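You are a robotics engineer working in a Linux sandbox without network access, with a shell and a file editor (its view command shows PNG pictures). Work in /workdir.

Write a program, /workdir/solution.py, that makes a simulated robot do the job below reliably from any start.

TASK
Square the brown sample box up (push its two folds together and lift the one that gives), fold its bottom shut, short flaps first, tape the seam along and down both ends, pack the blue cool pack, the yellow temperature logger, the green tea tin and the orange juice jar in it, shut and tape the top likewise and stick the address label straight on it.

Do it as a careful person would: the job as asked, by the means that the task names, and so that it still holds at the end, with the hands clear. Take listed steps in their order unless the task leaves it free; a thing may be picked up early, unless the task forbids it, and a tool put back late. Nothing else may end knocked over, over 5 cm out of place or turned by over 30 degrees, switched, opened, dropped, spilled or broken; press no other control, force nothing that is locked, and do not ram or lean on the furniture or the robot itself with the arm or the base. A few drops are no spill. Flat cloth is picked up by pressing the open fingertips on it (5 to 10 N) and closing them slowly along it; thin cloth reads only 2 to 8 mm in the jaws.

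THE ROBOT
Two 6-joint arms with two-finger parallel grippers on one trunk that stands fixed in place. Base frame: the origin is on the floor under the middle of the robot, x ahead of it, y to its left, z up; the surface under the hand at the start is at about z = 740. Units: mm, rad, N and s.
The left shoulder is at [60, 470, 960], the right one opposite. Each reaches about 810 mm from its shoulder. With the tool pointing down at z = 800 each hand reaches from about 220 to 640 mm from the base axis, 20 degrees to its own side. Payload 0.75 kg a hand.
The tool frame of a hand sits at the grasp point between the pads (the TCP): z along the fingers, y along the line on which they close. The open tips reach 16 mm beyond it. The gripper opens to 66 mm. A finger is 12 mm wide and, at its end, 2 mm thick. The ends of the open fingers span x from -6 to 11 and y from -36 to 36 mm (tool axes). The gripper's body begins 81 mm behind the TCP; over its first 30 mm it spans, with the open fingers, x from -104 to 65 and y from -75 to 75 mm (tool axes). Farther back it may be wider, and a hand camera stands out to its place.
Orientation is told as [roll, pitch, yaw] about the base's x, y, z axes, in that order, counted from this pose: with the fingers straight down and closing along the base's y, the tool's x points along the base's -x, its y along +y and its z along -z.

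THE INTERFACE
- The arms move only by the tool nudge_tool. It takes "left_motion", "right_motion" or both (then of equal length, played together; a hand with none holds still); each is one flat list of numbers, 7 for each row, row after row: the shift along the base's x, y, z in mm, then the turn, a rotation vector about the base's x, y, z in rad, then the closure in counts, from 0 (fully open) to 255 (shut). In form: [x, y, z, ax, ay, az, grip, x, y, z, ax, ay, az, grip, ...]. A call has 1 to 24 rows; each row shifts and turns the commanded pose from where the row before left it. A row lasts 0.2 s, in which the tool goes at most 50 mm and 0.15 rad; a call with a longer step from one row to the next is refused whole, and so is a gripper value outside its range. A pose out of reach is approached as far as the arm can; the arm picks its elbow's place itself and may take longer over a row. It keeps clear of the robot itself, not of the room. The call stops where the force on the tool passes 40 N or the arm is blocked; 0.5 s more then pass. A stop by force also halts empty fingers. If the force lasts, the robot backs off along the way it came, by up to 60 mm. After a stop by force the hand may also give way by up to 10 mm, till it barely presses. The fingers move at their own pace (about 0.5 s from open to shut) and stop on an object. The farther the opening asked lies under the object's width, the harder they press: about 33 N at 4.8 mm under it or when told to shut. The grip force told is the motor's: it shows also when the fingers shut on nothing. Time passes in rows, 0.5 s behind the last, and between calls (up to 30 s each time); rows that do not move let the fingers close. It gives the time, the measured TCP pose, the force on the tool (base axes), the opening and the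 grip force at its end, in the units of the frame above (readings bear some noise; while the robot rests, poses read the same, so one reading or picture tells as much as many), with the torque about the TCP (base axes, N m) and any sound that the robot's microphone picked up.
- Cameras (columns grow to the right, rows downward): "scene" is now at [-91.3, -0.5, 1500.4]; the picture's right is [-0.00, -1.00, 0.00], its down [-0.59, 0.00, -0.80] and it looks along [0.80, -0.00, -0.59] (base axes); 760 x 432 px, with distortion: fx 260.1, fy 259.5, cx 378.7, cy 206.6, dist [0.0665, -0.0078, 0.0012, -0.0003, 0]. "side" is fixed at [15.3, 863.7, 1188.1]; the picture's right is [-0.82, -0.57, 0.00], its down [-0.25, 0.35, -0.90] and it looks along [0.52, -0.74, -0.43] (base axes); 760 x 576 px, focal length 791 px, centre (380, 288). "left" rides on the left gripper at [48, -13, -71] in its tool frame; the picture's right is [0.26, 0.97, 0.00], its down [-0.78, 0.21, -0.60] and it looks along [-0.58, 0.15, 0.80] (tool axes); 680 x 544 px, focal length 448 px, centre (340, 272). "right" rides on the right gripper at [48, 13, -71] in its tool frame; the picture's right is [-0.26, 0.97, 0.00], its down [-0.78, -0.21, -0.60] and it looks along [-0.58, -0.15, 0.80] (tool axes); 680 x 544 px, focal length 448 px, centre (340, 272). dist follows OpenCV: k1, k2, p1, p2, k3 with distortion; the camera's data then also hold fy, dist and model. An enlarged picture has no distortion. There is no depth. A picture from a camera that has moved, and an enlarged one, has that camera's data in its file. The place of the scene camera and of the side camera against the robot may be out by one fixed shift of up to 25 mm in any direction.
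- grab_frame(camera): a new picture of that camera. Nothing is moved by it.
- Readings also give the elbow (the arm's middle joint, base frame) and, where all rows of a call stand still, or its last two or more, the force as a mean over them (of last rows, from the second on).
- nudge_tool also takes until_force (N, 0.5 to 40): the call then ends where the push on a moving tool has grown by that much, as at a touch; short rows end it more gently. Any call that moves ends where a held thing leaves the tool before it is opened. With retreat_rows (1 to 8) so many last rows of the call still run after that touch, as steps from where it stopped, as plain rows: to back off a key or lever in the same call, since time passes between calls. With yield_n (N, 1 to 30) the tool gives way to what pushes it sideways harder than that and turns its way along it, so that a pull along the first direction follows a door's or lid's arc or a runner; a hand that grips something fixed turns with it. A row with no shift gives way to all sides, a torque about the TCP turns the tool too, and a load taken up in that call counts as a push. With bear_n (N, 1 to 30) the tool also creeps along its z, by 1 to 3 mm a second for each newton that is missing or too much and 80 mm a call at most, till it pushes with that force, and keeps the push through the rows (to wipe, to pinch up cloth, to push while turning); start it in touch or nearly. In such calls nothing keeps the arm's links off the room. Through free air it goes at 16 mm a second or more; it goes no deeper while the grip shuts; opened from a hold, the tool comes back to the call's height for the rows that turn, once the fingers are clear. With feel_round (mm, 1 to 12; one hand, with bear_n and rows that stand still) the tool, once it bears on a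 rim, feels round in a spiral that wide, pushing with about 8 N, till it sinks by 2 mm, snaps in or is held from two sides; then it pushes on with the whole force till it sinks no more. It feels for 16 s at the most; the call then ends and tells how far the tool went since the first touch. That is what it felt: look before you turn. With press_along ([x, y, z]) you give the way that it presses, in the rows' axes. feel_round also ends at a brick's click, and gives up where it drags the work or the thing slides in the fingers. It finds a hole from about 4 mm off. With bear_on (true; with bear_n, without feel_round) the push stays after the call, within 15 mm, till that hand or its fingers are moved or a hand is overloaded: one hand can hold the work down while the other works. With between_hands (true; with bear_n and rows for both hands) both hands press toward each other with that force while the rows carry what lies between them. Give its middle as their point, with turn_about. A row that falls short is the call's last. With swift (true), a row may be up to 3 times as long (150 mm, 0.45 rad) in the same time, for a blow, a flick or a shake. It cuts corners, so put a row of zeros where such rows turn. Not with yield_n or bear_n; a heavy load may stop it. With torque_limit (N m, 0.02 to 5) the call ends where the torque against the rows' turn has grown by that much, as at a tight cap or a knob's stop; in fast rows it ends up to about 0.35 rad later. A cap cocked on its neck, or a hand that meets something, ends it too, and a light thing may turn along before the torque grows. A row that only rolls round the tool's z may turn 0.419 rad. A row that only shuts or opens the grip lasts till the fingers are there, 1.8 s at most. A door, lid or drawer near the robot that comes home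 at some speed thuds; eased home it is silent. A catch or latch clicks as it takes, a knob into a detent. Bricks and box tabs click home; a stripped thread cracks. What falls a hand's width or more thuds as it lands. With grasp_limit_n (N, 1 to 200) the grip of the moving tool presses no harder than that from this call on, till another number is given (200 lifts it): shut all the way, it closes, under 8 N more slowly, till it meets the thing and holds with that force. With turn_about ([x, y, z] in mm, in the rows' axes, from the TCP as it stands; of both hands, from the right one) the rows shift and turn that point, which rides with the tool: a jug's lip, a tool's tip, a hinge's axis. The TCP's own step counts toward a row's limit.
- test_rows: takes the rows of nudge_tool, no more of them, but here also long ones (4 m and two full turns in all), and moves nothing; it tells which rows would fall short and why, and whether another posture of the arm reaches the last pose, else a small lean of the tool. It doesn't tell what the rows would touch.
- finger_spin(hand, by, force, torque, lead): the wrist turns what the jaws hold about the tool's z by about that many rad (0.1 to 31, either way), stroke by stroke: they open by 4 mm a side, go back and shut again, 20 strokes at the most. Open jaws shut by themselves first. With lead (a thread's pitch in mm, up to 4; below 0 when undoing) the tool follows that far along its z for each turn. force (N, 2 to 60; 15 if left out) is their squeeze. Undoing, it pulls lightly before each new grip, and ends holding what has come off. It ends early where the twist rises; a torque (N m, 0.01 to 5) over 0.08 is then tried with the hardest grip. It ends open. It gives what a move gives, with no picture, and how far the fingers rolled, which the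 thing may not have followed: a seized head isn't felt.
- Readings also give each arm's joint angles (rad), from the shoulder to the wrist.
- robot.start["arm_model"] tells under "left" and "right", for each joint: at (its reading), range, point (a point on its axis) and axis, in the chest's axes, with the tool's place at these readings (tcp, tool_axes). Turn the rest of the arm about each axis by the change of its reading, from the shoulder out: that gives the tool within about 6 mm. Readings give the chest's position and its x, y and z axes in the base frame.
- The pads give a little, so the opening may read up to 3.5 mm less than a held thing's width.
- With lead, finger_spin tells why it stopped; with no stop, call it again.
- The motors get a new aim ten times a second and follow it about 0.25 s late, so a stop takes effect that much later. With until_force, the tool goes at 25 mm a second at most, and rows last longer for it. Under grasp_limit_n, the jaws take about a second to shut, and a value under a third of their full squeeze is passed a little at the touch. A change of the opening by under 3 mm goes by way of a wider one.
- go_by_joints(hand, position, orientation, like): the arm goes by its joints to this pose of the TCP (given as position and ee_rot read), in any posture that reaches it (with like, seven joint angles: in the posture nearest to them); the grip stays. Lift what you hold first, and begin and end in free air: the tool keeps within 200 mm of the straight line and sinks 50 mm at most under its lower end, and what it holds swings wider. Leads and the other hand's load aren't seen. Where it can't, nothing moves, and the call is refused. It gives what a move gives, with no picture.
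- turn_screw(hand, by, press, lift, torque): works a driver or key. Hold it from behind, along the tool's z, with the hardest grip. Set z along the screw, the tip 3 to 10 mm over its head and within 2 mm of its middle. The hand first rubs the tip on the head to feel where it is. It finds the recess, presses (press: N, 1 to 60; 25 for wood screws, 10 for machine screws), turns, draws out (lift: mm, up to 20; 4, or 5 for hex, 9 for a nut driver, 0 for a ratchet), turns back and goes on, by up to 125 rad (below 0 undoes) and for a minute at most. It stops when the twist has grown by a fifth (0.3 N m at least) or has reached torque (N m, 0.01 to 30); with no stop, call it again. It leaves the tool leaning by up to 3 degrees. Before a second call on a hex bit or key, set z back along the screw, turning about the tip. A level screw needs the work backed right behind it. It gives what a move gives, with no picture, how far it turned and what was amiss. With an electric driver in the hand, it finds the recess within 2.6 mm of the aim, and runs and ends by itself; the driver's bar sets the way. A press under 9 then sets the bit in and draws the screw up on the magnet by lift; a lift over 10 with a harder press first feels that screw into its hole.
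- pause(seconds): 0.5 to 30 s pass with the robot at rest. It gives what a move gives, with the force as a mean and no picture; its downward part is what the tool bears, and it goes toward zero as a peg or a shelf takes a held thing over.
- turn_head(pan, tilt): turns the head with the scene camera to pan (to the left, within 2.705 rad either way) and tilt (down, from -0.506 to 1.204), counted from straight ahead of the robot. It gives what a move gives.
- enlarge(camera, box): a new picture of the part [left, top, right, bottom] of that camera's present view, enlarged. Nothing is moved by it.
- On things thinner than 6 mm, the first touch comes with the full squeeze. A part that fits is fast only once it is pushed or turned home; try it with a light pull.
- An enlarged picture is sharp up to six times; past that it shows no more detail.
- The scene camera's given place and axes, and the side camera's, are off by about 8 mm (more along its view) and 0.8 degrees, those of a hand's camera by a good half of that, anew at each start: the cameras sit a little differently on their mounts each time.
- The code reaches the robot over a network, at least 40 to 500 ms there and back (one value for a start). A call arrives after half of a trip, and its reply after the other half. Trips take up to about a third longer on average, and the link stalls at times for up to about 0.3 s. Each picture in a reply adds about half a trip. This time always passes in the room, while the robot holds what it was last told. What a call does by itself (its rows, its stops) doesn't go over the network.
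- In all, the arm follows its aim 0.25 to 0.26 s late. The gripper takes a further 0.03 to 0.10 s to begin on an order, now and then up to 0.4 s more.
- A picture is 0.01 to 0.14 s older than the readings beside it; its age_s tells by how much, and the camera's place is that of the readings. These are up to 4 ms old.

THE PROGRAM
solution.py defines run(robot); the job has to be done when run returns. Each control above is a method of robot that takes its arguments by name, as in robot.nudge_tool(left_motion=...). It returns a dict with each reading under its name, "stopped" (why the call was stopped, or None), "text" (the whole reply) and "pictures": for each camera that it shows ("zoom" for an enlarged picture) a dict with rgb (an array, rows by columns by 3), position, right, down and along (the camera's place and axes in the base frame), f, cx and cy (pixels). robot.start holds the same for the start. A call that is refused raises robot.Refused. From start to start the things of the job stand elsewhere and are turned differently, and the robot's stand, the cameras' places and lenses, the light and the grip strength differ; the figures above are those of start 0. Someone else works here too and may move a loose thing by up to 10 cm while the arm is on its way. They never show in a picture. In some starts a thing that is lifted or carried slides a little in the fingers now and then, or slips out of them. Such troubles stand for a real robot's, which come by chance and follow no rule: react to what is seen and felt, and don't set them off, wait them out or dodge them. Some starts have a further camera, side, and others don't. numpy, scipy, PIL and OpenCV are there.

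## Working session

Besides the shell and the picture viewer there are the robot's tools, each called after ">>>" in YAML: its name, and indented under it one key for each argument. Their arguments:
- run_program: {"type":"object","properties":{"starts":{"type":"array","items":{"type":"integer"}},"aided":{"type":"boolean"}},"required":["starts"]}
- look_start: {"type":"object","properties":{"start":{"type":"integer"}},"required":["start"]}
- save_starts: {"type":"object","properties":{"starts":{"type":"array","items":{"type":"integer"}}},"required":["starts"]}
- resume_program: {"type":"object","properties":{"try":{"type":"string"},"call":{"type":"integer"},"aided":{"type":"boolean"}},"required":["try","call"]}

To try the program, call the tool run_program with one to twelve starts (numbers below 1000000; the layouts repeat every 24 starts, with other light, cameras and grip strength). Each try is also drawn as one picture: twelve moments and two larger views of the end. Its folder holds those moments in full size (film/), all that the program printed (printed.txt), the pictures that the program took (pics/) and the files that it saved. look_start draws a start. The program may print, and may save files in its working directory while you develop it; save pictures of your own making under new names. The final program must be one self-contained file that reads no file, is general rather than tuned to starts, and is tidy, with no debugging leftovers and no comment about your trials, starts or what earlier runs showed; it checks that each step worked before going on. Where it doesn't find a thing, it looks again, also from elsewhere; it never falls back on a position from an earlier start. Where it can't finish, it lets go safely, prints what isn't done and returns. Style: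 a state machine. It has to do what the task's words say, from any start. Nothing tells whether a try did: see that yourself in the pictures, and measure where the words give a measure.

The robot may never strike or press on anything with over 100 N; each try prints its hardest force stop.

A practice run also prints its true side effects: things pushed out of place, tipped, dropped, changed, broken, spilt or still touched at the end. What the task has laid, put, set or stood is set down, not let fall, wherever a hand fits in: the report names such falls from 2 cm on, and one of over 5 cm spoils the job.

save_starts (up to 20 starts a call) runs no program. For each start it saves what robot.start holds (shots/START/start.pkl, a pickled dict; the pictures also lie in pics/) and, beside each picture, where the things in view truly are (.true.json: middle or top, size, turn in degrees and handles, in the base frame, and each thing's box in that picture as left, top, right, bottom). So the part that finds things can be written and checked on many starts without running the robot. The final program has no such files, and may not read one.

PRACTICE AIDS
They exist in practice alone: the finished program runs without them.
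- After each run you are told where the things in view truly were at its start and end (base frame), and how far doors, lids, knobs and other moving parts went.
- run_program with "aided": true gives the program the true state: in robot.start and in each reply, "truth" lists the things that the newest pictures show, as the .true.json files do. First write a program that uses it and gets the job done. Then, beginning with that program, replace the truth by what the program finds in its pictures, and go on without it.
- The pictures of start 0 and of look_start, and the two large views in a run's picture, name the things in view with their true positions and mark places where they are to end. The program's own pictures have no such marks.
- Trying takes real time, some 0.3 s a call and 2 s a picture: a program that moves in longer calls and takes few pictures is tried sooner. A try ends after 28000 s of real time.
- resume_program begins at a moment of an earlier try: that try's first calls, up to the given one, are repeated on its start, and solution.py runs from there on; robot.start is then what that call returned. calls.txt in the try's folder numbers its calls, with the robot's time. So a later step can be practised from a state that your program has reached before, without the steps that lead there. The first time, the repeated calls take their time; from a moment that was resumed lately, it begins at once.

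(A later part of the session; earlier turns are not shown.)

```bash
cd /workdir && cat src/50_things.py
```

```text
# ---------------------------------------------------------------- finding things

COLOURS = {                     # hue from and to, saturations at which it begins to count and counts fully, least value
    "card": (14, 48, 0.1, 0.36, 0.08), "orange": (14, 44, 0.45, 0.58, 0.12), "red": (-25, 12, 0.33, 0.48, 0.1),
    "yellow": (40, 72, 0.25, 0.4, 0.2), "green": (90, 172, 0.17, 0.32, 0.08), "blue": (185, 228, 0.3, 0.46, 0.1)}
ON_TABLE, IN_HAND = (60, 60, 0, 0, 0, 25), (15, 2, 3, 0, 10, 0)     # how far a thing may lie off its guess
END, SIDE, TOP, FLOOR = 123.7, 88.7, 52.5, -45.3                    # the squared box's faces, from its middle
LONG_HINGE, SHORT_HINGE = (87.0, 50.5), (122.0, 46.7)               # how far out and how far up
ROLL, ROLLER = vec(82, 26.3, 30), vec(182.5, -36.3, 30)             # in the tape gun's frame
LABEL_HEIGHT = 75.0


def colour_mask(view, colour):
    """How much each pixel has of this colour, from zero to one."""
    if colour not in view.masks:
        hue, saturation, value = hsv(cv2.GaussianBlur(view.rgb, (0, 0), 0.7))
        if colour == "white":
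            usual, brightest = np.percentile(value * (saturation < 0.3), (55, 99.9))
            view.masks[colour] = (saturation < 0.3) & (value > max((usual + brightest) / 2, 1.5 * usual))
        else:
            first, last, faint, full, least = COLOURS[colour]
            view.masks[colour] = ((hue > first) & (hue < last) & (value > least)) * np.clip((saturation - faint) / (full - faint), 0, 1)
        if colour == "card":        # in deep shade it is only a little less blue than the table
            red, green, blue = cv2.GaussianBlur(np.float32(view.rgb) + 1, (0, 0), 1.6).transpose(2, 0, 1)
            shaded = (value > 0.07) & (value < 0.24) & (saturation < 0.36) & (red > 0.85 * green)
            view.masks[colour] = np.maximum(view.masks[colour], shaded * np.clip((green / blue - 1.07) / 0.09, 0, 1))
    return view.masks[colour] * np.float32(~(view.hidden | view.shaded))


def tape_contrast(view, face, places):
    """How much redder than the card a strip along a face's x axis is at both its edges, at these places."""
    def contrast(x):
        red, green, blue = np.log(view.plan(face @ shift(x, 0, 0), 3, 48, 1).mean(0) + 4).T
        redness = np.convolve(2 * red - green - blue, np.ones(7) / 7, "same")
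        return max(min(redness[middle + 17 * side] - redness[middle + 31 * side] for side in (1, -1)) for middle in range(34, 63))

    return vec(*map(contrast, places))


def areas_in_box(view, centre):
    """How much of each of the goods shows in the open box. The jar is told by its cap, which glare is not to pass for."""
    *coloured, pale = [np.uint8(view.plan(centre, 80, 110, 1, colour_mask(view, thing.colours[-1])) > 0.5) for thing in goods()]
    others = cv2.morphologyEx(cv2.medianBlur(sum(coloured), 5), cv2.MORPH_CLOSE, np.ones((31, 31)))
    cap = cv2.morphologyEx(pale * (cv2.dilate(others, np.ones((11, 11))) == 0), cv2.MORPH_OPEN, np.ones((7, 7)))
    return [patch.sum() for patch in (*coloured, cap)]


def spot_signs(view):
    """Blocks for the wide white signs that lean at the back of the table."""
    plan = view.plan(on_table(740, 0, 0), 220, 600, 4, colour_mask(view, "white"))
    patches = cv2.morphologyEx(np.uint8(plan.T > 0.5), cv2.MORPH_CLOSE, np.ones((5, 5)))
    signs = []
    for contour in cv2.findContours(patches, cv2.RETR_EXTERNAL, cv2.CHAIN_APPROX_SIMPLE)[0]:
        corners = cv2.approxPolyDP(cv2.convexHull(contour), 4, True)[:, 0] * 4 + (520, -600)
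        for a, b in zip(corners, np.roll(corners, -1, axis=0)):
            if a[1] - b[1] > 250:
                foot = on_table(*(a + b) / 2, heading(a - b) - 90)
                signs.append(Block(foot @ turn(Y, 30) @ shift(50, 0, 150), (50, np.linalg.norm(a - b) / 2, 150)))
    return signs


def brick(xs, ys, zs, rounded=0.0):
    corners = np.array(list(itertools.product(xs, ys, zs)), float)
    inward = np.sign(corners.mean(0) - corners) * rounded * 0.6
    return np.vstack([corners + inward * (1 - axis) for axis in (X, Y, Z)]) if rounded else corners


def drum(radius, zs, x=0.0, y=0.0):
    return np.array([(x + radius * cos(a), y + radius * sin(a), z) for z in zs for a in range(0, 360, 15)])


class Outline:
    """Points on the visible outline of a thing's parts, and where their colours end in a picture."""

    def __init__(self, view, colours, parts, reach):
        points = np.vstack(parts)
        pixels = view.project(points)
        self.view, self.scale = view, view.focal[0] / max(place(inverse(view.pose), points)[:, 2].mean(), 60)
        spacing = max(2.5, np.ptp(np.clip(pixels, 0, 700), axis=0).sum() / 110)
        drawn, starts, rows = np.zeros(view.rgb.shape[:2], np.uint8), np.cumsum([0, *map(len, parts)]), []
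        for i in sorted(range(len(parts)), key=lambda i: -np.linalg.norm(parts[i].mean(0) - view.eye)):
            label = 1 + colours.index(colours[i])
            order = starts[i] + paint(drawn, pixels[starts[i]:starts[i + 1]], label)
            order = np.r_[order, order[0]]
            round_it = np.r_[0, np.cumsum(np.linalg.norm(np.diff(pixels[order], axis=0), axis=1))]
            share, side = np.modf(np.interp(np.arange(0.5, min(round_it[-1], 9000), spacing), round_it, range(len(order))))
            rows.append(np.column_stack([order[side.astype(int)], order[side.astype(int) + 1], share, 0 * share + label]))
        first, second, share, label = np.vstack(rows).T
        self.first, self.second, self.share = first.astype(int), second.astype(int), share[:, None]
        tangent = pixels[self.second] - pixels[self.first]
        self.normal = tangent[:, ::-1] * (1, -1) / (np.linalg.norm(tangent, axis=1, keepdims=True) + 1e-9)
        spots = self.spots(points)

        def beside(image, offset, outside):
            return ndimage.map_coordinates(image, (spots + offset * self.normal).T[::-1], order=0, cval=outside)

        covered = np.uint8(view.hidden | view.shaded)
        within = beside(drawn, -1.5, 255)
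        rim = ((within == label) | (within == 255)) & (beside(drawn, 2, 0) != label) & (beside(drawn, 4, 0) != label)
        rim &= np.array([colour is not None for colour in colours])[label.astype(int) - 1]
        clear = beside(covered, -2, 1) + beside(covered, 2, 1) == 0
        self.found, self.good = spots.copy(), np.zeros(len(spots), bool)
        for colour in set(colours) - {None}:
            chosen = rim & clear & (label == 1 + colours.index(colour))
            self.search(colour_mask(view, colour), covered, chosen, max(reach * self.scale, 2.5))
        self.seen, self.unseen = (rim & clear).sum(), (rim & ~clear).sum()

    def spots(self, points):
        pixels = self.view.project(points)
        return pixels[self.first] * (1 - self.share) + pixels[self.second] * self.share

    def search(self, mask, covered, chosen, reach):
        """Moves the chosen points to where the colour falls off most steeply."""
        pitch = reach / 20
        width = max(8, round(2.5 / pitch))
        offsets = np.arange(-20 - width, 21 + width) * pitch
        lines = self.found[chosen, None] + self.normal[chosen, None] * offsets[:, None]
        sums, unseen = np.cumsum(sample(mask, lines), axis=1), np.cumsum(sample(covered, lines, 1), axis=1)
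        fall = (2 * sums[:, width:-width] - sums[:, :-2 * width] - sums[:, 2 * width:]
                - unseen[:, 2 * width:] + unseen[:, width:-width]) / width
        offsets = offsets[width:-width] + pitch / 2
        best = (fall - 0.25 * np.abs(offsets) / reach).argmax(1)
        self.found[chosen] += self.normal[chosen] * offsets[best, None]
        self.good[chosen] = fall[np.arange(len(best)), best] > 0.25

    def misses(self, points):
        return ((self.spots(points) - self.found) * self.normal).sum(1)[self.good] / self.scale


class Thing:
    """Convex coloured parts in a frame that rests on the table. The first part is the one that catches the eye."""

    reaches = (16, 10, 6, 4)    # how far from the outline its edges are looked for, round by round
    enough = 0.5                # so much of the outline has to agree with a picture
    glimpse = 0.4               # the same for a picture from close by, which shows only a part

    def __init__(self, name, symmetry, *parts):
        self.name, self.symmetry = name, symmetry
        self.colours, self.solids = map(list, zip(*parts))
        self.frame = None
        self.way_home = None    # the poses it went through when it was lifted from its place
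        self.astray = False     # whether it has got out of its place through the robot
        self.shape = self.play = np.zeros(0)

    @property
    def period(self):
        """The angle by which the thing can be turned on the table and look the same."""
        return self.symmetry

    def parts(self, shape):
        return self.solids

    def points(self):
        return place(self.frame, np.vstack(self.parts(self.shape)))

    def off(self, frame):
        """How far the thing lies from a frame: its shift in mm and its turn in degrees, added up."""
        moved = inverse(frame) @ self.frame
        return np.linalg.norm(moved[:2, 3]) + abs(wrap(heading(moved[:, 0]), self.period)) * self.period / 360

    @property
    def home(self):
        return on_table(*self.way_home[0][:2, 3], heading(self.way_home[0][:, 0]))

    def is_home(self):
        return not self.shape.any() and self.off(self.home) < 35

    def blocks(self):
        return [Block(self.frame @ pose((part.min(0) + part.max(0)) / 2), np.ptp(part, axis=0) / 2) for part in self.parts(self.shape)]

    def fit(self, views, guess, freedom=ON_TABLE, reaches=None, dice=None, doubt=0.0):
        """Gives the share of the outline that agrees with the pictures, the frame and the shape that fit best.

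        Of the hidden outline, the share `doubt` counts as not agreeing.
        """
        spread, reaches = np.r_[freedom, self.play], reaches or self.reaches
        free = np.eye(len(spread))[:, spread > 0]
        values = np.zeros(free.shape[1]) if dice is None else dice.normal(0, np.r_[spread[:6] / 4, self.play]) @ free

        def state(v):
            return guess @ twist((free @ v)[:6]), self.shape + (free @ v)[6:]

        def misses(v):
            frame, shape = state(v)
            points = place(frame, np.vstack(self.parts(shape)))
            return np.concatenate([outline.misses(points) for outline in outlines])

        for reach in reaches:
            frame, shape = state(values)
            outlines = [Outline(view, self.colours, [place(frame, part) for part in self.parts(shape)], reach) for view in views]
            values = robust_fit(misses, values, spread[spread > 0], max(reach / 4, 0.8), rounds=2)
        agreed = (np.abs(misses(values)) < max(2.5, reaches[-1] / 3)).sum()
        seen, unseen = np.sum([(outline.seen, outline.unseen) for outline in outlines], axis=0)
        return (agreed / max(seen + doubt * unseen, 0.35 * (seen + unseen), 1), *state(values))

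    def shows_in(self, view):
        """Whether a picture from close by shows the thing where it was last known to be."""
        return self.fit([view], self.frame, (8, 8, 0, 0, 0, 6), (8, 5))[0] > self.glimpse

    def track(self, view):
        """The best fit near where the thing was last known to be; one that shifts it has to be clearly better."""
        def likelihood(fit):
            return fit[0] - np.interp(self.off(fit[1]), (10, 30), (0, 0.1))

        dice = np.random.default_rng(0)
        best = max((self.fit([view], self.frame, reaches=self.reaches[first:]) for first in (0, -3)), key=likelihood)
        for _ in range(8):
            if best[0] < 0.85:
                best = max(best, self.fit([view], self.frame, dice=dice), key=likelihood)
        elsewhere = self.try_patches(view) if self.astray and best[0] < 0.7 else best
        return elsewhere if elsewhere[0] > best[0] + 0.1 else best

    def stances(self):
        """The shapes in which the thing is looked for when it has been lost."""
        return [self.shape]

    def spot(self, view, *more_views):
        """The best fit anywhere in a picture."""
        fits, known = [], self.shape
        for self.shape in self.stances():
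            fits.append(self.try_patches(view, more_views))
        self.shape = known
        return max(fits, key=lambda fit: fit[0])

    def try_patches(self, view, more_views=()):
        """Tries the thing on every patch of its colour; gives the best fit."""
        def likelihood(fit):
            turned = 0 if self.frame is None else wrap(heading(fit[1][:, 0]) - heading(self.frame[:, 0]), self.period)
            return fit[0] - abs(turned) / 600

        middle = self.parts(self.shape)[0].mean(0)
        area = np.prod(np.ptp(self.parts(self.shape)[0], axis=0)[:2])
        mask = cv2.morphologyEx(np.uint8(colour_mask(view, self.colours[0]) > 0.6), cv2.MORPH_CLOSE, np.ones((3, 3)))
        _, _, stats, centres = cv2.connectedComponentsWithStats(mask)
        fits = []
        for pixels, at in zip(stats[1:, 4], view.at_height(centres[1:], TABLE + middle[2])):
            size = pixels * (np.linalg.norm(at - view.eye) / view.focal[0]) ** 2 / area
            if 0.15 < size < 6 and 120 < at[0] < 850 and abs(at[1]) < 780:
                fits += [self.fit([view], on_table(*at[:2], yaw) @ shift(*-middle[:2], 0), reaches=[*area ** 0.5 * vec(0.45, 0.2)], doubt=0.4)
                         for yaw in range(0, self.period, 30)]
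        fits = sorted(fits, key=lambda fit: -fit[0])[:4]
        return max([self.fit([view, *more_views], fit[1], doubt=0.4) for fit in fits], key=likelihood, default=(0.0, None, None))


class Box(Thing):
    """The box. Its shape: the angle of its corners, then how far its upper flaps (+x, -x, +y, -y) are folded in."""

    reaches = (40, 22, 12, 6, 4)
    glimpse = 0.3

    def __init__(self):
        super().__init__("box", 180, *[("card", None)] * 5)
        self.stage = "lying"
        self.shape, self.play = vec(2, 0, 0, 0, 0), np.zeros(5)

    def middle(self, shape):
        """The box's own axes in its frame: x across, y along it, z toward the end that is worked on."""
        if self.stage == "lying":
            return shift(0, -WIDTH / 2 * cos(shape[0]), SIDE + WIDTH / 2 * (sin(shape[0]) - 1)) @ turn(Y, -90)
        return shift(0, 0, HALF_TUBE if self.stage == "bottom" else TOP)

    @property
    def centre(self):
        return self.frame @ self.middle(self.shape)

    @property
    def top(self):
        """Axes on the shut upper end: x along the seam, the way the tape is laid."""
        return self.centre @ shift(0, 0, TOP) @ turn(Z, 90)

    def end_wall(self, angle):
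        """Axes on the end wall where the tape ends (0) or begins (180): x runs down it."""
        return self.top @ turn(Z, angle) @ shift(END, 0, 0) @ turn(Y, 90)

    def parts(self, shape):
        across = sin(shape[0]) * X - cos(shape[0]) * Y
        walls = [(s * WIDTH / 2 * across, s * Y, LENGTH / 2, LONG_HINGE[1]) for s in (1, -1)]
        walls += [(s * LENGTH / 2 * Y, -s * across, WIDTH / 2, SHORT_HINGE[1]) for s in (1, -1)]
        tube, flaps = [], []
        for (middle, along, half, up), angle in zip(walls, shape[1:]):
            outward = vec(along[1], -along[0], 0)
            way, face = cos(angle) * Z - sin(angle) * outward, sin(angle) * Z + cos(angle) * outward
            tube += [middle + (SIDE - WIDTH / 2) * outward + end * along + z * Z
                     for end in (-half, half) for z in (-TOP if self.stage == "top" else -up - FLAP, up)]
            flaps.append([middle + 2 * outward + up * Z + CARD / 2 * face + length * way + end * along
                          for length in (-2, FLAP) for end in (3 - half, half - 3)])
        return [place(self.middle(shape), part) for part in [tube] + flaps]

    def stances(self):
        return [vec(angle, 0, 0, 0, 0) for angle in (2, 45, 88)] if self.stage == "lying" else [self.shape]

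    def stands_out(self, view, flap, angle):
        """Whether card is seen where a flap would show beside the box if it stood at this angle."""
        outlines = np.zeros((2, *view.rgb.shape[:2]), np.uint8)
        for image, shape in zip(outlines, (self.shape, np.where(np.arange(5) == flap, angle, self.shape))):
            for part in self.parts(shape):
                paint(image, view.project(place(self.frame, part)), 1)
        beside = (outlines[1] > cv2.dilate(outlines[0], np.ones((5, 5), np.uint8))) & ~view.hidden & ~view.shaded
        return colour_mask(view, "card")[beside].sum() / max(beside.sum(), 150)

    def blocks(self):
        points = np.vstack(self.parts(self.shape))
        return [Block(self.frame @ pose((points.min(0) + points.max(0)) / 2), np.ptp(points, axis=0) / 2)]


class Label(Thing):
    """The label on its feeder; its -x end overhangs."""

    enough = 0.8

    def __init__(self):
        super().__init__("address label", 180, ("white", brick((-57, 57), (-38, 38), (LABEL_HEIGHT,) * 2)))

    def blocks(self):
        return [Block(self.frame @ shift(26, 0, LABEL_HEIGHT / 2), (57, 62, LABEL_HEIGHT / 2))]


class Tippable(Thing):
    """A thing that may land on another side when it falls. Its shape: the angle by which it is tipped over."""

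    angles = (0, 90)

    def __init__(self, *description):
        super().__init__(*description)
        self.shape, self.play = vec(0), vec(0)

    def stances(self):
        return [vec(angle) for angle in self.angles] if self.astray else [self.shape]


class TapeGun(Tippable):
    """The gun as it lies on its side plate; its frame is under the place where it is gripped, x toward its nose."""

    glimpse = 0.15
    angles = (0, 90, 180, 270)

    def __init__(self):
        handle = "red", brick((-108, 16), (-10.6, 10.6), (15, 45), 6)
        super().__init__("tape gun", 360, ("red", drum(37, (54, 56), *ROLL[:2])), ("red", drum(37, (4, 6), *ROLL[:2])),
                         ("orange", drum(54, (5, 55), *ROLL[:2])), handle)
        self.colours.append(None)       # the plate mirrors what is round it
        self.handle = Thing("handle", 360, handle)

    @staticmethod
    def seat(shape):
        """The gun's own axes in its frame. On edge it rests on its tail, and on its roller or its roll."""
        rise, lift = {90: (7.4, -5.5), 270: (21, 19)}.get(shape[0], (0, 0))
        return shift(0, 0, 30 + lift) @ turn(Y, -rise) @ turn(X, shape[0]) @ shift(0, 0, -30)

    def parts(self, shape):
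        if not shape[0]:
            return self.solids
        hub, covered_hub, roll, handle = self.solids
        plate = vec((9, 41, 0), (9, -15, 0), (140, -27, 0), (117, 41, 0))
        return [place(self.seat(shape), part) for part in (handle, hub, roll, np.maximum(covered_hub, 41 * Y), plate)]

    def track(self, view):
        """The roll fits however the gun is turned, so the handle has to agree by itself."""
        agreement, frame, shape = super().track(view)
        return min(agreement, self.handle.fit([view], frame @ self.seat(shape), (4, 4, 4, 0, 3, 3), (6, 4))[0] + 0.25), frame, shape


class Vessel(Tippable):
    """A thing that stands upright, or lies with its top toward its frame's x."""

    glimpse = 0.3

    @property
    def period(self):
        return 360 if self.shape[0] else self.symmetry

    def seat(self, shape):
        """The vessel's own axes in its frame. Where it lies on its side, its own x is up."""
        width, _, height = np.ptp(np.vstack(self.solids), axis=0)
        return shift(-height / 2, 0, width / 2 + 1) @ turn(Y, 90) @ HALF_TURN if shape[0] else np.eye(4)

    def parts(self, shape):
        return [place(self.seat(shape), part) for part in self.solids]


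def goods():
    return [Thing("cool pack", 180, ("blue", brick((-55, 55), (-27, 27), (0, 24), 5))),
            Thing("temperature logger", 180, ("yellow", brick((-37.5, 37.5), (-20, 20), (0, 20), 4))),
            Vessel("tea tin", 30, ("green", drum(26, (0, 40)))),
            Vessel("juice jar", 90, ("orange", brick((-21, 21), (-21, 21), (0, 44), 6)), ("white", drum(16.5, (46, 61))))]
```

```bash
cd /workdir && sed -n 1,480p src/60_job.py
```

```text
# ---------------------------------------------------------------- looking, taking and carrying

class Bench:
    """What is known of the things on the table, and the handling that several steps of the job share."""

    def __init__(self, robot):
        self.rig = Rig(robot)
        self.left, self.right = self.arms = self.rig.arms
        self.box, self.gun, self.label, self.goods = Box(), TapeGun(), Label(), goods()
        self.loose = [*self.goods, self.gun, self.label]
        self.signs = []
        self.held = None
        self.packed = 0             # so many of the goods are in the box
        self.table_edge = 0.0       # the table reaches at least as near as this

    def neighbours(self, but=None):
        return [block for thing in self.loose if thing is not but and thing.frame is not None for block in thing.blocks()] + self.signs

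    def clearance(self, poses, blocks):
        """How far a hand at these poses stays from some blocks."""
        centres = np.vstack([place(T, HAND_BALLS[:, :3]) for T in poses])
        radii = np.tile(HAND_BALLS[:, 3], len(poses))
        return min(((block.distance(centres) - radii).min() for block in blocks), default=100.0)

    def masked(self, view, thing):
        """Marks where the other things are in a picture, so that they are not taken for this one."""
        mask = np.zeros(view.rgb.shape[:2], np.uint8)
        for other in (self.box, self.gun, self.goods[-1]):
            if other is not thing and other in (self.box, *self.loose) and other.frame is not None:
                for part in other.parts(other.shape):
                    points = place(inverse(view.pose) @ other.frame, part)
                    if points[:, 2].min() > 20:
                        paint(mask, view.pixels(points), 1)
        view.shaded = cv2.dilate(mask, np.ones((5, 5), np.uint8)) > 0
        return view

    def close_up(self, points, margin=35):
        return self.rig.head_view(np.vstack([points + margin * way for way in (X, Y, -X, -Y)]))

    def search_views(self):
        """Pictures of the table: from the head, again with the hands out of the way, then from the hands."""
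        yield table_view(self.rig)
        self.hands_away()
        yield table_view(self.rig)
        for arm in self.idle_arms():
            for x, y in ((330, 330), (290, 580), (440, 470), (380, 170)):
                self.swing({arm: shift(x, arm.sign * y, 1060) @ DOWN})
                yield self.rig.hand_view(arm)
            self.swing({arm: rest_pose(arm)})

    def glance(self, thing, arm=None):
        """Measures a thing near where it was, with a hand's camera or else the head's; gives whether it is there."""
        if arm and self.accept(thing, thing.track(self.masked(self.rig.hand_view(arm), thing))):
            return True
        return self.accept(thing, thing.track(self.masked(self.close_up(thing.points()), thing)))

    def search(self, thing):
        for view in self.search_views():
            if self.accept(thing, thing.spot(self.masked(view, thing))):
                self.glance(thing)
                return
        raise Trouble("I cannot find the " + thing.name)

    def see(self, thing):
        if thing.frame is None or not self.glance(thing):
            self.search(thing)

    def finds_in_place(self, thing, goals, arm=None):
        """Brings hands to their goals and measures a thing again; gives whether it has stayed where it was."""
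        before = thing.frame
        self.swing(goals)
        if not self.glance(thing, arm):
            self.search(thing)
            self.swing(goals)
        return thing.off(before) < 15

    @staticmethod
    def accept(thing, fit):
        agreement, frame, shape = fit
        if agreement > thing.enough:
            thing.shape = shape
            thing.frame = on_table(*frame[:2, 3], wrap(heading(frame[:, 0]) - 10, thing.period) + 10)
        return agreement > thing.enough

    def look_from(self, arm, eyes, target):
        """A picture of a place by a hand's camera, from that one of the points which the arm reaches best."""
        paths = [[aim(eye, target - eye, X + Y) @ turn(Z, roll) @ turn(X, -10) @ inverse(arm.mount)]
                 for eye in eyes for roll in range(0, 360, 30)]
        self.swing({arm: max(paths, key=lambda path: arm.ease(path)[0] - 0.05 * path[0][2, 2])})
        return self.rig.hand_view(arm)

    def swing(self, goals):
        self.rig.obstacles = self.signs + ([] if self.box.frame is None else self.box.blocks())
        self.rig.swing(goals)

    def idle_arms(self):
        return [arm for arm in self.arms if not arm.push.any()]

    def hands_away(self):
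        self.swing({arm: rest_pose(arm) for arm in self.idle_arms()})

    def press_next(self, T, force):
        """Lifts the left fingertips off the box and presses them on another place of it."""
        self.left.push = np.zeros(3)
        self.rig.move({self.left: [raised(self.left.goal, 25), raised(T, 21), T]}, speed=70)
        self.rig.press({self.left: -force * Z})

    def approach(self, path_for, arms=None):
        """Brings hands to the starts of their paths, and lays these out anew from where the box then stands."""
        def paths():
            return {arm: path_for(arm.sign) for arm in arms or self.arms}

        for _ in range(3):
            if self.finds_in_place(self.box, paths()):
                return paths()
        raise Trouble("the box does not stay where I saw it")

    def follow(self, paths, first, last=None, **options):
        self.rig.move({arm: path[first:last] for arm, path in paths.items()}, **options)

    def carry(self, course, station, opening=24):
        """Takes the box by its end walls between both hands, along a course to a station."""
        def path_for(sign):
            holds = course(self.box, sign, station)
            (first, before), (last, after) = [(B @ shift(0, sign * 22, 0) @ hold, B @ shift(0, sign * 40, 0) @ hold)
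                                              for B, hold in (holds[0], holds[-1])]
            return [raised(before, 60), first, *(B @ hold for B, hold in holds), last, raised(after, 60)]

        def inward(i):
            line = unit(place(paths[self.right][i], TIP) - place(paths[self.left][i], TIP))
            return {arm: arm.sign * 8.5 * line for arm in self.arms}

        self.left.opening = self.right.opening = opening
        paths = self.approach(path_for)
        self.follow(paths, 1, 2, free=True)
        self.rig.settle(*self.arms, within=2.5)
        self.follow(paths, 2, 3, speed=40)
        self.rig.press(inward(2))
        for i in range(3, len(paths[self.left]) - 2):
            if np.linalg.norm(place(self.left.now, TIP) - place(self.right.now, TIP)) < 2 * END - 7:
                raise Trouble("the box is not between my hands")
            self.left.push, self.right.push = inward(i).values()
            self.follow(paths, i, i + 1, speed=80, rest=0)
        self.rig.press({arm: np.zeros(3) for arm in self.arms})
        self.box.frame = station
        self.follow(paths, -2, speed=70)

    def handiness(self, arm, thing, poses):
        """How well a hand gets at a thing along a path, the third pose of which is the grip."""
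        ease, off_box = arm.ease(poses)[0], self.clearance(finely(poses[:4]), Thing.blocks(self.box))
        wants = [300 * (ease - 0.05), self.clearance(poses[1:3], self.neighbours(thing)) - 8, 2 * (off_box - 10), (off_box - 35) / 10,
                 BASE_PLATE.distance(place(poses[2], -150 * Z)) - 65]
        return ease + np.minimum(wants, 0).sum()

    def pick(self, arm, thing, seats, grips, width, opening, way_up=straight_up, then=()):
        """Grips a thing on the table. Of the ways it may be seated in the grips, the handiest is taken."""
        def path(frame, seat, grip):
            T = frame @ seat @ grip
            look = arm.within_reach(raised(T @ shift(20, 0, -70), 30))
            return [look, T @ shift(0, 0, -40), T, *way_up(T), *(later @ grip for later in then)]

        def handiest(frame):
            return max(((self.handiness(arm, thing, path(frame, seat, grip)) - 100 * (1 - seat[2, 2]) - rank * (thing is not self.label),
                         seat, grip) for seat in seats for rank, grip in enumerate(grips)), key=lambda option: option[0])

        self.see(thing)
        for attempt in range(4):
            for _ in range(2):
                if thing in self.goods[:2] and handiest(thing.frame)[0] < -9:
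                    self.draw_aside(arm, thing, lambda frame: handiest(frame)[0])
            _, seat, grip = handiest(thing.frame)
            arm.opening, frame = opening, thing.frame
            if not self.finds_in_place(thing, {arm: path(frame, seat, grip)}, arm):
                continue
            frame = thing.frame @ turn(Z, round(heading((inverse(thing.frame) @ frame)[:, 0]) / thing.period) * thing.period)
            look, before, there = path(frame, seat, grip)[:3]
            self.rig.move({arm: before}, free=True)
            self.rig.settle(arm, within=2.5)
            if attempt > 1 or thing.shows_in(self.masked(self.rig.hand_view(arm), thing)):
                break
            self.rig.move({arm: look}, free=True)
            (self.search if attempt else self.see)(thing)
        else:
            raise Trouble("the %s does not stay where I saw it" % thing.name)
        self.rig.move({arm: there}, speed=60)
        self.rig.jaws({arm: 0}, 5)
        if abs(arm.width - width) > 5:
            self.rig.jaws({arm: opening})
            raise Trouble("I did not get hold of the " + thing.name)
        miss = step(np.eye(4), inverse(there) @ arm.now) * (1, 0, 1, 0, 1, 0)       # the jaws take up the rest
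        self.held = Hold(arm, thing, grip @ stepped(np.eye(4), miss), way_up(there), width)
        if thing.way_home is None or not (thing.astray or thing.is_home()):
            thing.way_home = [T @ inverse(grip) for T in (there, *way_up(there))]
        self.loose.remove(thing)

    def draw_aside(self, arm, thing, merit):
        """Slides a flat thing that is hard to get at to a better place, with the fingertips on top of it."""
        def room_round(way):
            return min(block.distance(thing.points() + way).min() for block in self.neighbours(thing) + self.box.blocks())

        ways = [length * vec(cos(angle), sin(angle), 0) for length in (45, 90) for angle in range(0, 360, 30)]
        ways = [way for way in ways if min(room_round(way / 2), room_round(way)) > min(room_round(0) - 2, 12)
                and (thing.points() + way)[:, 0].min() > self.table_edge]
        if not ways:
            return
        way = max(ways, key=lambda way: merit(pose(way) @ thing.frame) - np.linalg.norm(way) / 100)
        top = vec(*thing.frame[:2, 3], thing.points()[:, 2].max() + 3)
        outward = unit((top - arm.shoulder) * (1, 1, 0))
        T = tips(pose(top), (0, 0, 0), outward - Z, np.cross(Z, outward))
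        arm.opening = 22
        self.swing({arm: [raised(T, 90), T, pose(way) @ T]})
        self.rig.move({arm: T}, speed=70)
        self.rig.press({arm: -4 * Z})
        self.rig.move({arm: pose(way) @ T}, speed=40)
        arm.push = np.zeros(3)
        self.rig.move({arm: [raised(arm.goal, 20), arm.within_reach(raised(arm.goal, 90))]})
        thing.frame = pose(way) @ thing.frame
        self.see(thing)

    def lift(self, weight, more_balls=()):
        hold = self.held
        balls = np.array([*((*part.mean(0), np.ptp(part, axis=0).max() / 2) for part in hold.thing.solids), *more_balls])
        balls[:, :3] = place(inverse(hold.grip), balls[:, :3])
        hold.arm.load, hold.arm.load_balls = (weight, balls[:len(hold.thing.solids), :3].mean(0)), balls
        self.rig.move({hold.arm: hold.way_up}, speed=80, rate=25)
        hold.check()

    def see_gun_in_hand(self):
        """Measures how the gun sits in the fingers, in which it may have slid or swivelled; gives whether it is seen."""
        hold, arm, fits = self.held, self.held.arm, []
        guesses = [arm.now @ turn(Y, swivel) @ inverse(hold.first_grip) @ shift(slide, 0, 0) for swivel in (-4, -15, -27) for slide in (0, 25)]
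        view = self.close_up(np.vstack([place(guess, np.vstack(self.gun.solids)) for guess in guesses]), 20)
        for guess in guesses:
            agreement, frame, _ = self.gun.handle.fit([view], guess, IN_HAND, (24, 14, 8, 4))
            more, frame, _ = self.gun.fit([view], frame, IN_HAND, (14, 8, 4))
            fits.append(((agreement + more) / 2, frame))
        agreement, frame = max(fits, key=lambda fit: fit[0])
        if agreement > 0.55:
            hold.grip = inverse(frame) @ arm.now
        return agreement > 0.55

    def set_down(self, T):
        """Lowers the hand with the held thing to this pose, and lets the thing go."""
        hold, arm = self.held, self.held.arm
        self.rig.move({arm: raised(T, -1.5)}, speed=50, rate=25)
        hold.check()
        self.unload()
        self.rig.jaws({arm: min(arm.width + 14, OPENING)})
        self.rig.move({arm: T @ shift(0, 0, -35)}, speed=60)

    def unload(self):
        self.held = None
        for arm in self.arms:
            arm.load, arm.load_balls, arm.push_point = (0.0, np.zeros(3)), np.zeros((0, 4)), TIP

    def put_back(self):
        """Takes the held thing back the way it came."""
        arm, thing = self.held.arm, self.held.thing
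        grip = pose(self.held.grip[:3, 3], self.held.first_grip[:3, :3])
        self.lower_home([pose(5 * unit((arm.shoulder - T[:3, 3]) * (1, 1, 0))) @ T @ grip for T in thing.way_home])

    def lower_home(self, way):
        """Sets the held thing down in its place, from which this way of the hand leads up."""
        arm, thing = self.held.arm, self.held.thing
        self.swing({arm: way[::-1]})
        self.rig.move({arm: way[:0:-1]}, speed=80, rate=25)
        self.set_down(way[0])
        thing.frame = thing.home
        self.mislay(thing)
        self.rig.move({arm: arm.within_reach(raised(way[0] @ shift(0, 0, -70), 30))})

    def lay_down(self):
        """Lowers the held thing where it is till it touches, and lets it go."""
        arm = self.held.arm
        with suppress(Trouble):
            self.rig.move({arm: raised(arm.goal, TABLE + 30 - arm.goal[2, 3])}, speed=25, until_force=6)
        self.mislay(self.held.thing)
        self.unload()
        self.rig.jaws({arm: OPENING})

    def mislay(self, thing):
        thing.astray = True
        if thing not in self.loose:
            self.loose.append(thing)

    def station(self, slanted=False):
        """A place for the upright box that both hands reach and that has room round it. For taping it stands aslant."""
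        def merit(frame):
            free = min((block.distance(place(frame, 10 * Z)) for block in self.neighbours()), default=300)
            taping = gun_at(frame @ inverse(self.box.frame) @ self.box.top, *TAPING_COURSE[1]) @ GUN_GRIP
            wants = [free - 185, frame[0, 3] - self.table_edge - SIDE, slanted and self.clearance([taping], self.neighbours(self.gun)) / 2 - 6]
            return np.minimum(wants, 0).sum() - 0.3 * np.linalg.norm(frame[:2, 3] - best)

        packing = self.box.stage == "top" and self.packed < len(self.goods)
        best = vec(366, 40) if packing else vec(356, -40) if slanted else vec(376, 10)
        return max((on_table(x, y, slanted * (57 + 0.08 * y)) for x in range(356, 397, 10) for y in range(-50, 51, 10)), key=merit)

    def bring_box(self, slack=22, slanted=False):
        """Sees to it that the upright box stands at its station."""
        for leeway in (1, 1, 1.3, 1.7, 2.2):
            self.see(self.box)
            station = self.station(slanted)
            off = inverse(station) @ self.box.frame
            if np.linalg.norm(off[:3, 3]) < slack * leeway and abs(heading(off[:, 0])) < (5 if slanted else 7) * leeway:
                return
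            lag = self.packed * heading(off[:, 0]) / 50             # the filled box trails the hands that turn it
            self.carry(shifting, shift(2.5 * lag, 2 * lag, 0) @ station @ turn(Z, -1.25 * lag))
        raise Trouble("I cannot bring the box to its place")


class Hold:
    """A thing in a hand: the tool's pose in the thing's frame, and the hand's way up from where it took the thing."""

    def __init__(self, arm, thing, grip, way_up, width):
        self.arm, self.thing, self.way_up, self.width = arm, thing, way_up, width
        self.grip = self.first_grip = grip

    def has_stayed(self, slide, swivel):
        """Whether the thing has moved in the fingers by less than so many mm and degrees."""
        change = step(self.first_grip, self.grip)
        return np.linalg.norm(change[:3]) < slide and np.degrees(np.linalg.norm(change[3:])) < swivel

    def check(self):
        if self.arm.width < self.width - 8:
            raise Slip("the %s slipped out of my fingers" % self.thing.name)


# ---------------------------------------------------------------- the job

PACKING = (                     # place across the box, height over its floor, yaw; grip height and lean; width, weight
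    (-5, 0, 90, 21, 20, 54, 1.4), (-5, 24, 90, 20, 20, 40, 0.6), (60, -3, 165, 26, 30, 54, 0.8), (-66, -3, 0, 33, 24, 44, 1.2))
TAPING_COURSE = ((-180, 20, 125), (-160, -40, 148), (-130, 4, 158), (-110, 12, 88), (0, 12, 80), (128, 12, 66), (137, 0, 0), (130, -38, 12))
GUN_WEIGHT, GUN_NOSE = 4.3, (*ROLLER - 15 * X, 35)
LABEL_PLACE = shift(-45, 0, TOP) @ turn(Z, -90)
STEPS = ("square the box up", "shut and tape its bottom", *("pack the " + thing.name for thing in goods()),
         "shut and tape its top", "stick the label on straight")
FALLBACK = {                    # where the job is taken up after trouble in a state, if not in the same one
    "square_up": "check_stance", "stand_up": "check_stance", "fold_long_flaps": "fold_short_flaps",
    **dict.fromkeys(("take_gun", "check_gun", "tape", "topple_gun", "fetch_gun"), "return_gun"),
    "check_tape": "hold_shut", "turn_over": "check_turned", "pack": "check_packed", "check_packed": "set_upright",
    "set_upright": "check_packed", "lay_label": "check_label", "check_label": "take_label", "finish": "done"}
MOST_TRIES = defaultdict(lambda: 7, dict.fromkeys(("hold_shut", "take_gun", "check_gun", "return_gun", "check_tape"), 16))


class Job(Bench):
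    """The state machine: each state is a method that gives the name of the next."""

    def __init__(self, robot):
        super().__init__(robot)
        self.state = "survey"
        self.to_do = list(STEPS)
        self.visits = Counter()
        self.site = None            # where the box is to lie once it is square
        self.lean = 0               # how far the gun leans on the seam, so that the wrist stays bent

    def survey(self):
        self.hands_away()
        self.rig.face_table()
        flat = next((flat for flat in map(spot_flat_box, self.search_views()) if flat is not None), None)
        if flat is None:
            raise Trouble("I cannot find the flat box")
        self.box.frame = calibrate(self.rig, flat) @ shift(0, WIDTH / 2, 0)
        view = table_view(self.rig)
        self.signs = spot_signs(view)
        for thing in self.loose[::-1]:
            if not self.accept(thing, thing.spot(self.masked(view, thing))):
                self.see(thing)
        self.table_edge = min(self.box.points()[:, 0].min() + 15, *(thing.points()[:, 0].min() for thing in self.loose))
        return "make_room"

    def squaring_merit(self, frame):
        """How well both hands get at the flat box if it lies in this frame."""
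        box = Box()
        box.frame, box.shape = frame @ shift(0, -SLIDE, 0), vec(86, 0, 0, 0, 0)
        merits = [2 * (19 - abs(heading(frame[:, 0])))]
        for arm in self.arms:
            poses = [on_fold(frame, arm.sign, 2, 5), on_fold(frame, arm.sign, 42), on_fold(box.frame, arm.sign, 90)]
            poses += [raised(poses[0], 100), raised(box.centre @ shift(0, arm.sign * 40, 0) @ on_end(arm.sign, 0, 60, 28), 80)]
            poses += [on_fold(box.frame, -1, angle) for angle in (108, 132) if arm is self.right]
            merits += [self.clearance(poses, self.neighbours()) - 3, 2 * (self.clearance(poses, [BASE_PLATE]) - 8),
                       poses[0][0, 3] - self.table_edge - 60,
                       min(590 - np.linalg.norm(place(T, -HAND * Z) - arm.shoulder) for T in poses)]
        return np.minimum(merits, 0).sum()

    def make_room(self):
        """Slides the flat box to where there is room for the fingers beside its folds."""
        def room_round(frame):
            return min(block.distance(place(frame, outline)).min() for block in self.neighbours())

        self.box.shape[0], self.box.play[0] = 2, 0
        self.see(self.box)
        start, outline = self.box.frame, flat_box_edges(False).points[::3] - WIDTH / 2 * Y
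        middle, yaw = place(start, (0, -WIDTH / 2, 0)), heading(start[:, 0])
        least, best = min(room_round(start) - 2, 5), (self.squaring_merit(start) + 3, None)
        for x, y, angle in itertools.product(range(-120, 61, 20), range(-50, 51, 10), (0, -yaw / 3, -yaw * 2 / 3, -6, 6)):
            effort, frame = 0.03 * np.hypot(x, y) + 0.1 * abs(angle), shift(x, y, 0) @ turn(Z, angle, middle) @ start
            if -effort > best[0] and place(frame, outline)[:, 0].min() > min(190, self.table_edge - 20) and min(map(room_round, between(start, frame, 3))) > least:
                best = max(best, (self.squaring_merit(frame) - effort, frame), key=lambda pair: pair[0])
        if best[1] is not None:
            self.left.opening = self.right.opening = 50
            paths = self.approach(lambda sign: [on_flat_box(self.box.frame, sign, 100), on_flat_box(self.box.frame, sign),
                                                on_flat_box(best[1], sign), on_flat_box(best[1], sign, 100)])
            self.follow(paths, 1, 2, speed=80)
            self.rig.press({arm: -4 * Z for arm in self.arms})
            self.follow(paths, 2, 3, speed=50, rate=15)
            self.rig.press({arm: np.zeros(3) for arm in self.arms})
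            self.follow(paths, 3)
            self.box.frame = best[1]
            self.see(self.box)
        self.site = self.box.frame @ shift(0, -SLIDE, 0)
        return "square_up"

    def open_corners(self, angle, force, down, speed, over=0.0, slide=0.0):
        """Lifts the right fold till the corners stand at this angle, while both hands push the folds together."""
        box, along = self.box, self.box.frame[:3, 1]
        self.left.push = -force * along - down * Z
        self.right.push = force * along - min(angle / 10, 3) * Z
        count = int(abs(angle - box.shape[0]) / 3) + 1
        stops = [(box.frame @ shift(0, -way, 0), corner) for way, corner in np.linspace((0, box.shape[0]), (slide, angle), count + 1)[1:]]
        self.rig.move({arm: [raised(on_fold(frame, arm.sign, corner), over * (arm is self.right)) for frame, corner in stops]
                       for arm in self.arms}, speed=speed)
        box.frame, box.shape[0] = stops[-1]

    def take_folds(self, over=0.0):
        """Sets the fingertips against both folds of the lying box, the right one so much higher."""
        box = self.box
        back = 5 + box.shape[0] / 6
        paths = self.approach(lambda sign: [raised(on_fold(box.frame, sign, box.shape[0], back), height) for height in (100, 14, 0)])
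        self.follow(paths, 1, 2, speed=70, free=True)
        self.rig.settle(*self.arms, within=2.5)
        self.left.push = -3 * Z
        self.rig.move({arm: raised(path[2], over * (arm is self.right)) for arm, path in paths.items()}, speed=30)
        box.frame = box.frame @ shift(0, back, 0)
        self.rig.move({self.right: raised(on_fold(box.frame, -1, box.shape[0], -2), over)}, speed=30)
        return paths

    def open_flat_box(self):
        """Squeezes the flat box and lifts its right fold, till that gives."""
        def span():
            return np.linalg.norm(place(left.now, TIP) - place(right.now, (4, -33, 8)))

        box, left, right = self.box, self.left, self.right
        for over in (0, 0, 8, 0, 6, 0, 10, 0):        # pushing level with the fold loosens a box that stays flat
            paths = self.take_folds(over)
            self.rig.press({left: -19 * box.frame[:3, 1] - 4 * Z, right: 20 * box.frame[:3, 1] - 1.5 * Z})
            flat = span()
            self.open_corners(12, 20, 4, 15, over)
            self.open_corners(30, 12, 2, 25, over)
            if span() < flat - 4 and not over:
                return
            self.open_corners(2, 3, 2, 40, over)
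            left.push = right.push = np.zeros(3)
            self.rig.move({arm: path[::-1] for arm, path in paths.items()}, speed=70)
        raise Trouble("the box stays flat")

    def square_up(self):
        box, rig, left, right = self.box, self.rig, self.left, self.right
        left.opening = right.opening = OPENING
        if box.shape[0] < 20:
            box.shape[0] = 2
            self.open_flat_box()
        else:
            self.take_folds()
        box.play[0] = 20
        self.open_corners(max(45, box.shape[0]), 4, 0, 50)
        self.open_corners(95, 2.5, 0, 50, slide=max(place(inverse(self.site), box.frame[:3, 3])[1], 0))
        right.push = -3 * Z
        rig.move({right: raised(right.goal, -5)}, rest=2)
        left.push = np.zeros(3)
        rig.move({left: [pose(box.frame[:3, 1:3] @ way) @ left.goal for way in ((25, 25), (100, 100), (180, 160))]}, speed=80)
        rig.move({right: [on_fold(box.frame, -1, angle) for angle in range(104, 137, 4)]}, speed=60)
        rig.call("pause", seconds=6.5)              # held past square, the creases take a set
        right.push = np.zeros(3)
        rig.move({right: [on_right_wall(box.frame, angle) for angle in range(130, 75, -3)]}, speed=45)
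        rig.move({right: [raised(on_right_wall(box.frame @ shift(0, -25, 0), 76), height) for height in (10, 70)]})
        box.shape[0] = 88
        self.see(box)
        if box.shape[0] < 73:
            raise Trouble("the box sprang back to %.0f degrees" % box.shape[0])
        return "stand_up"
```

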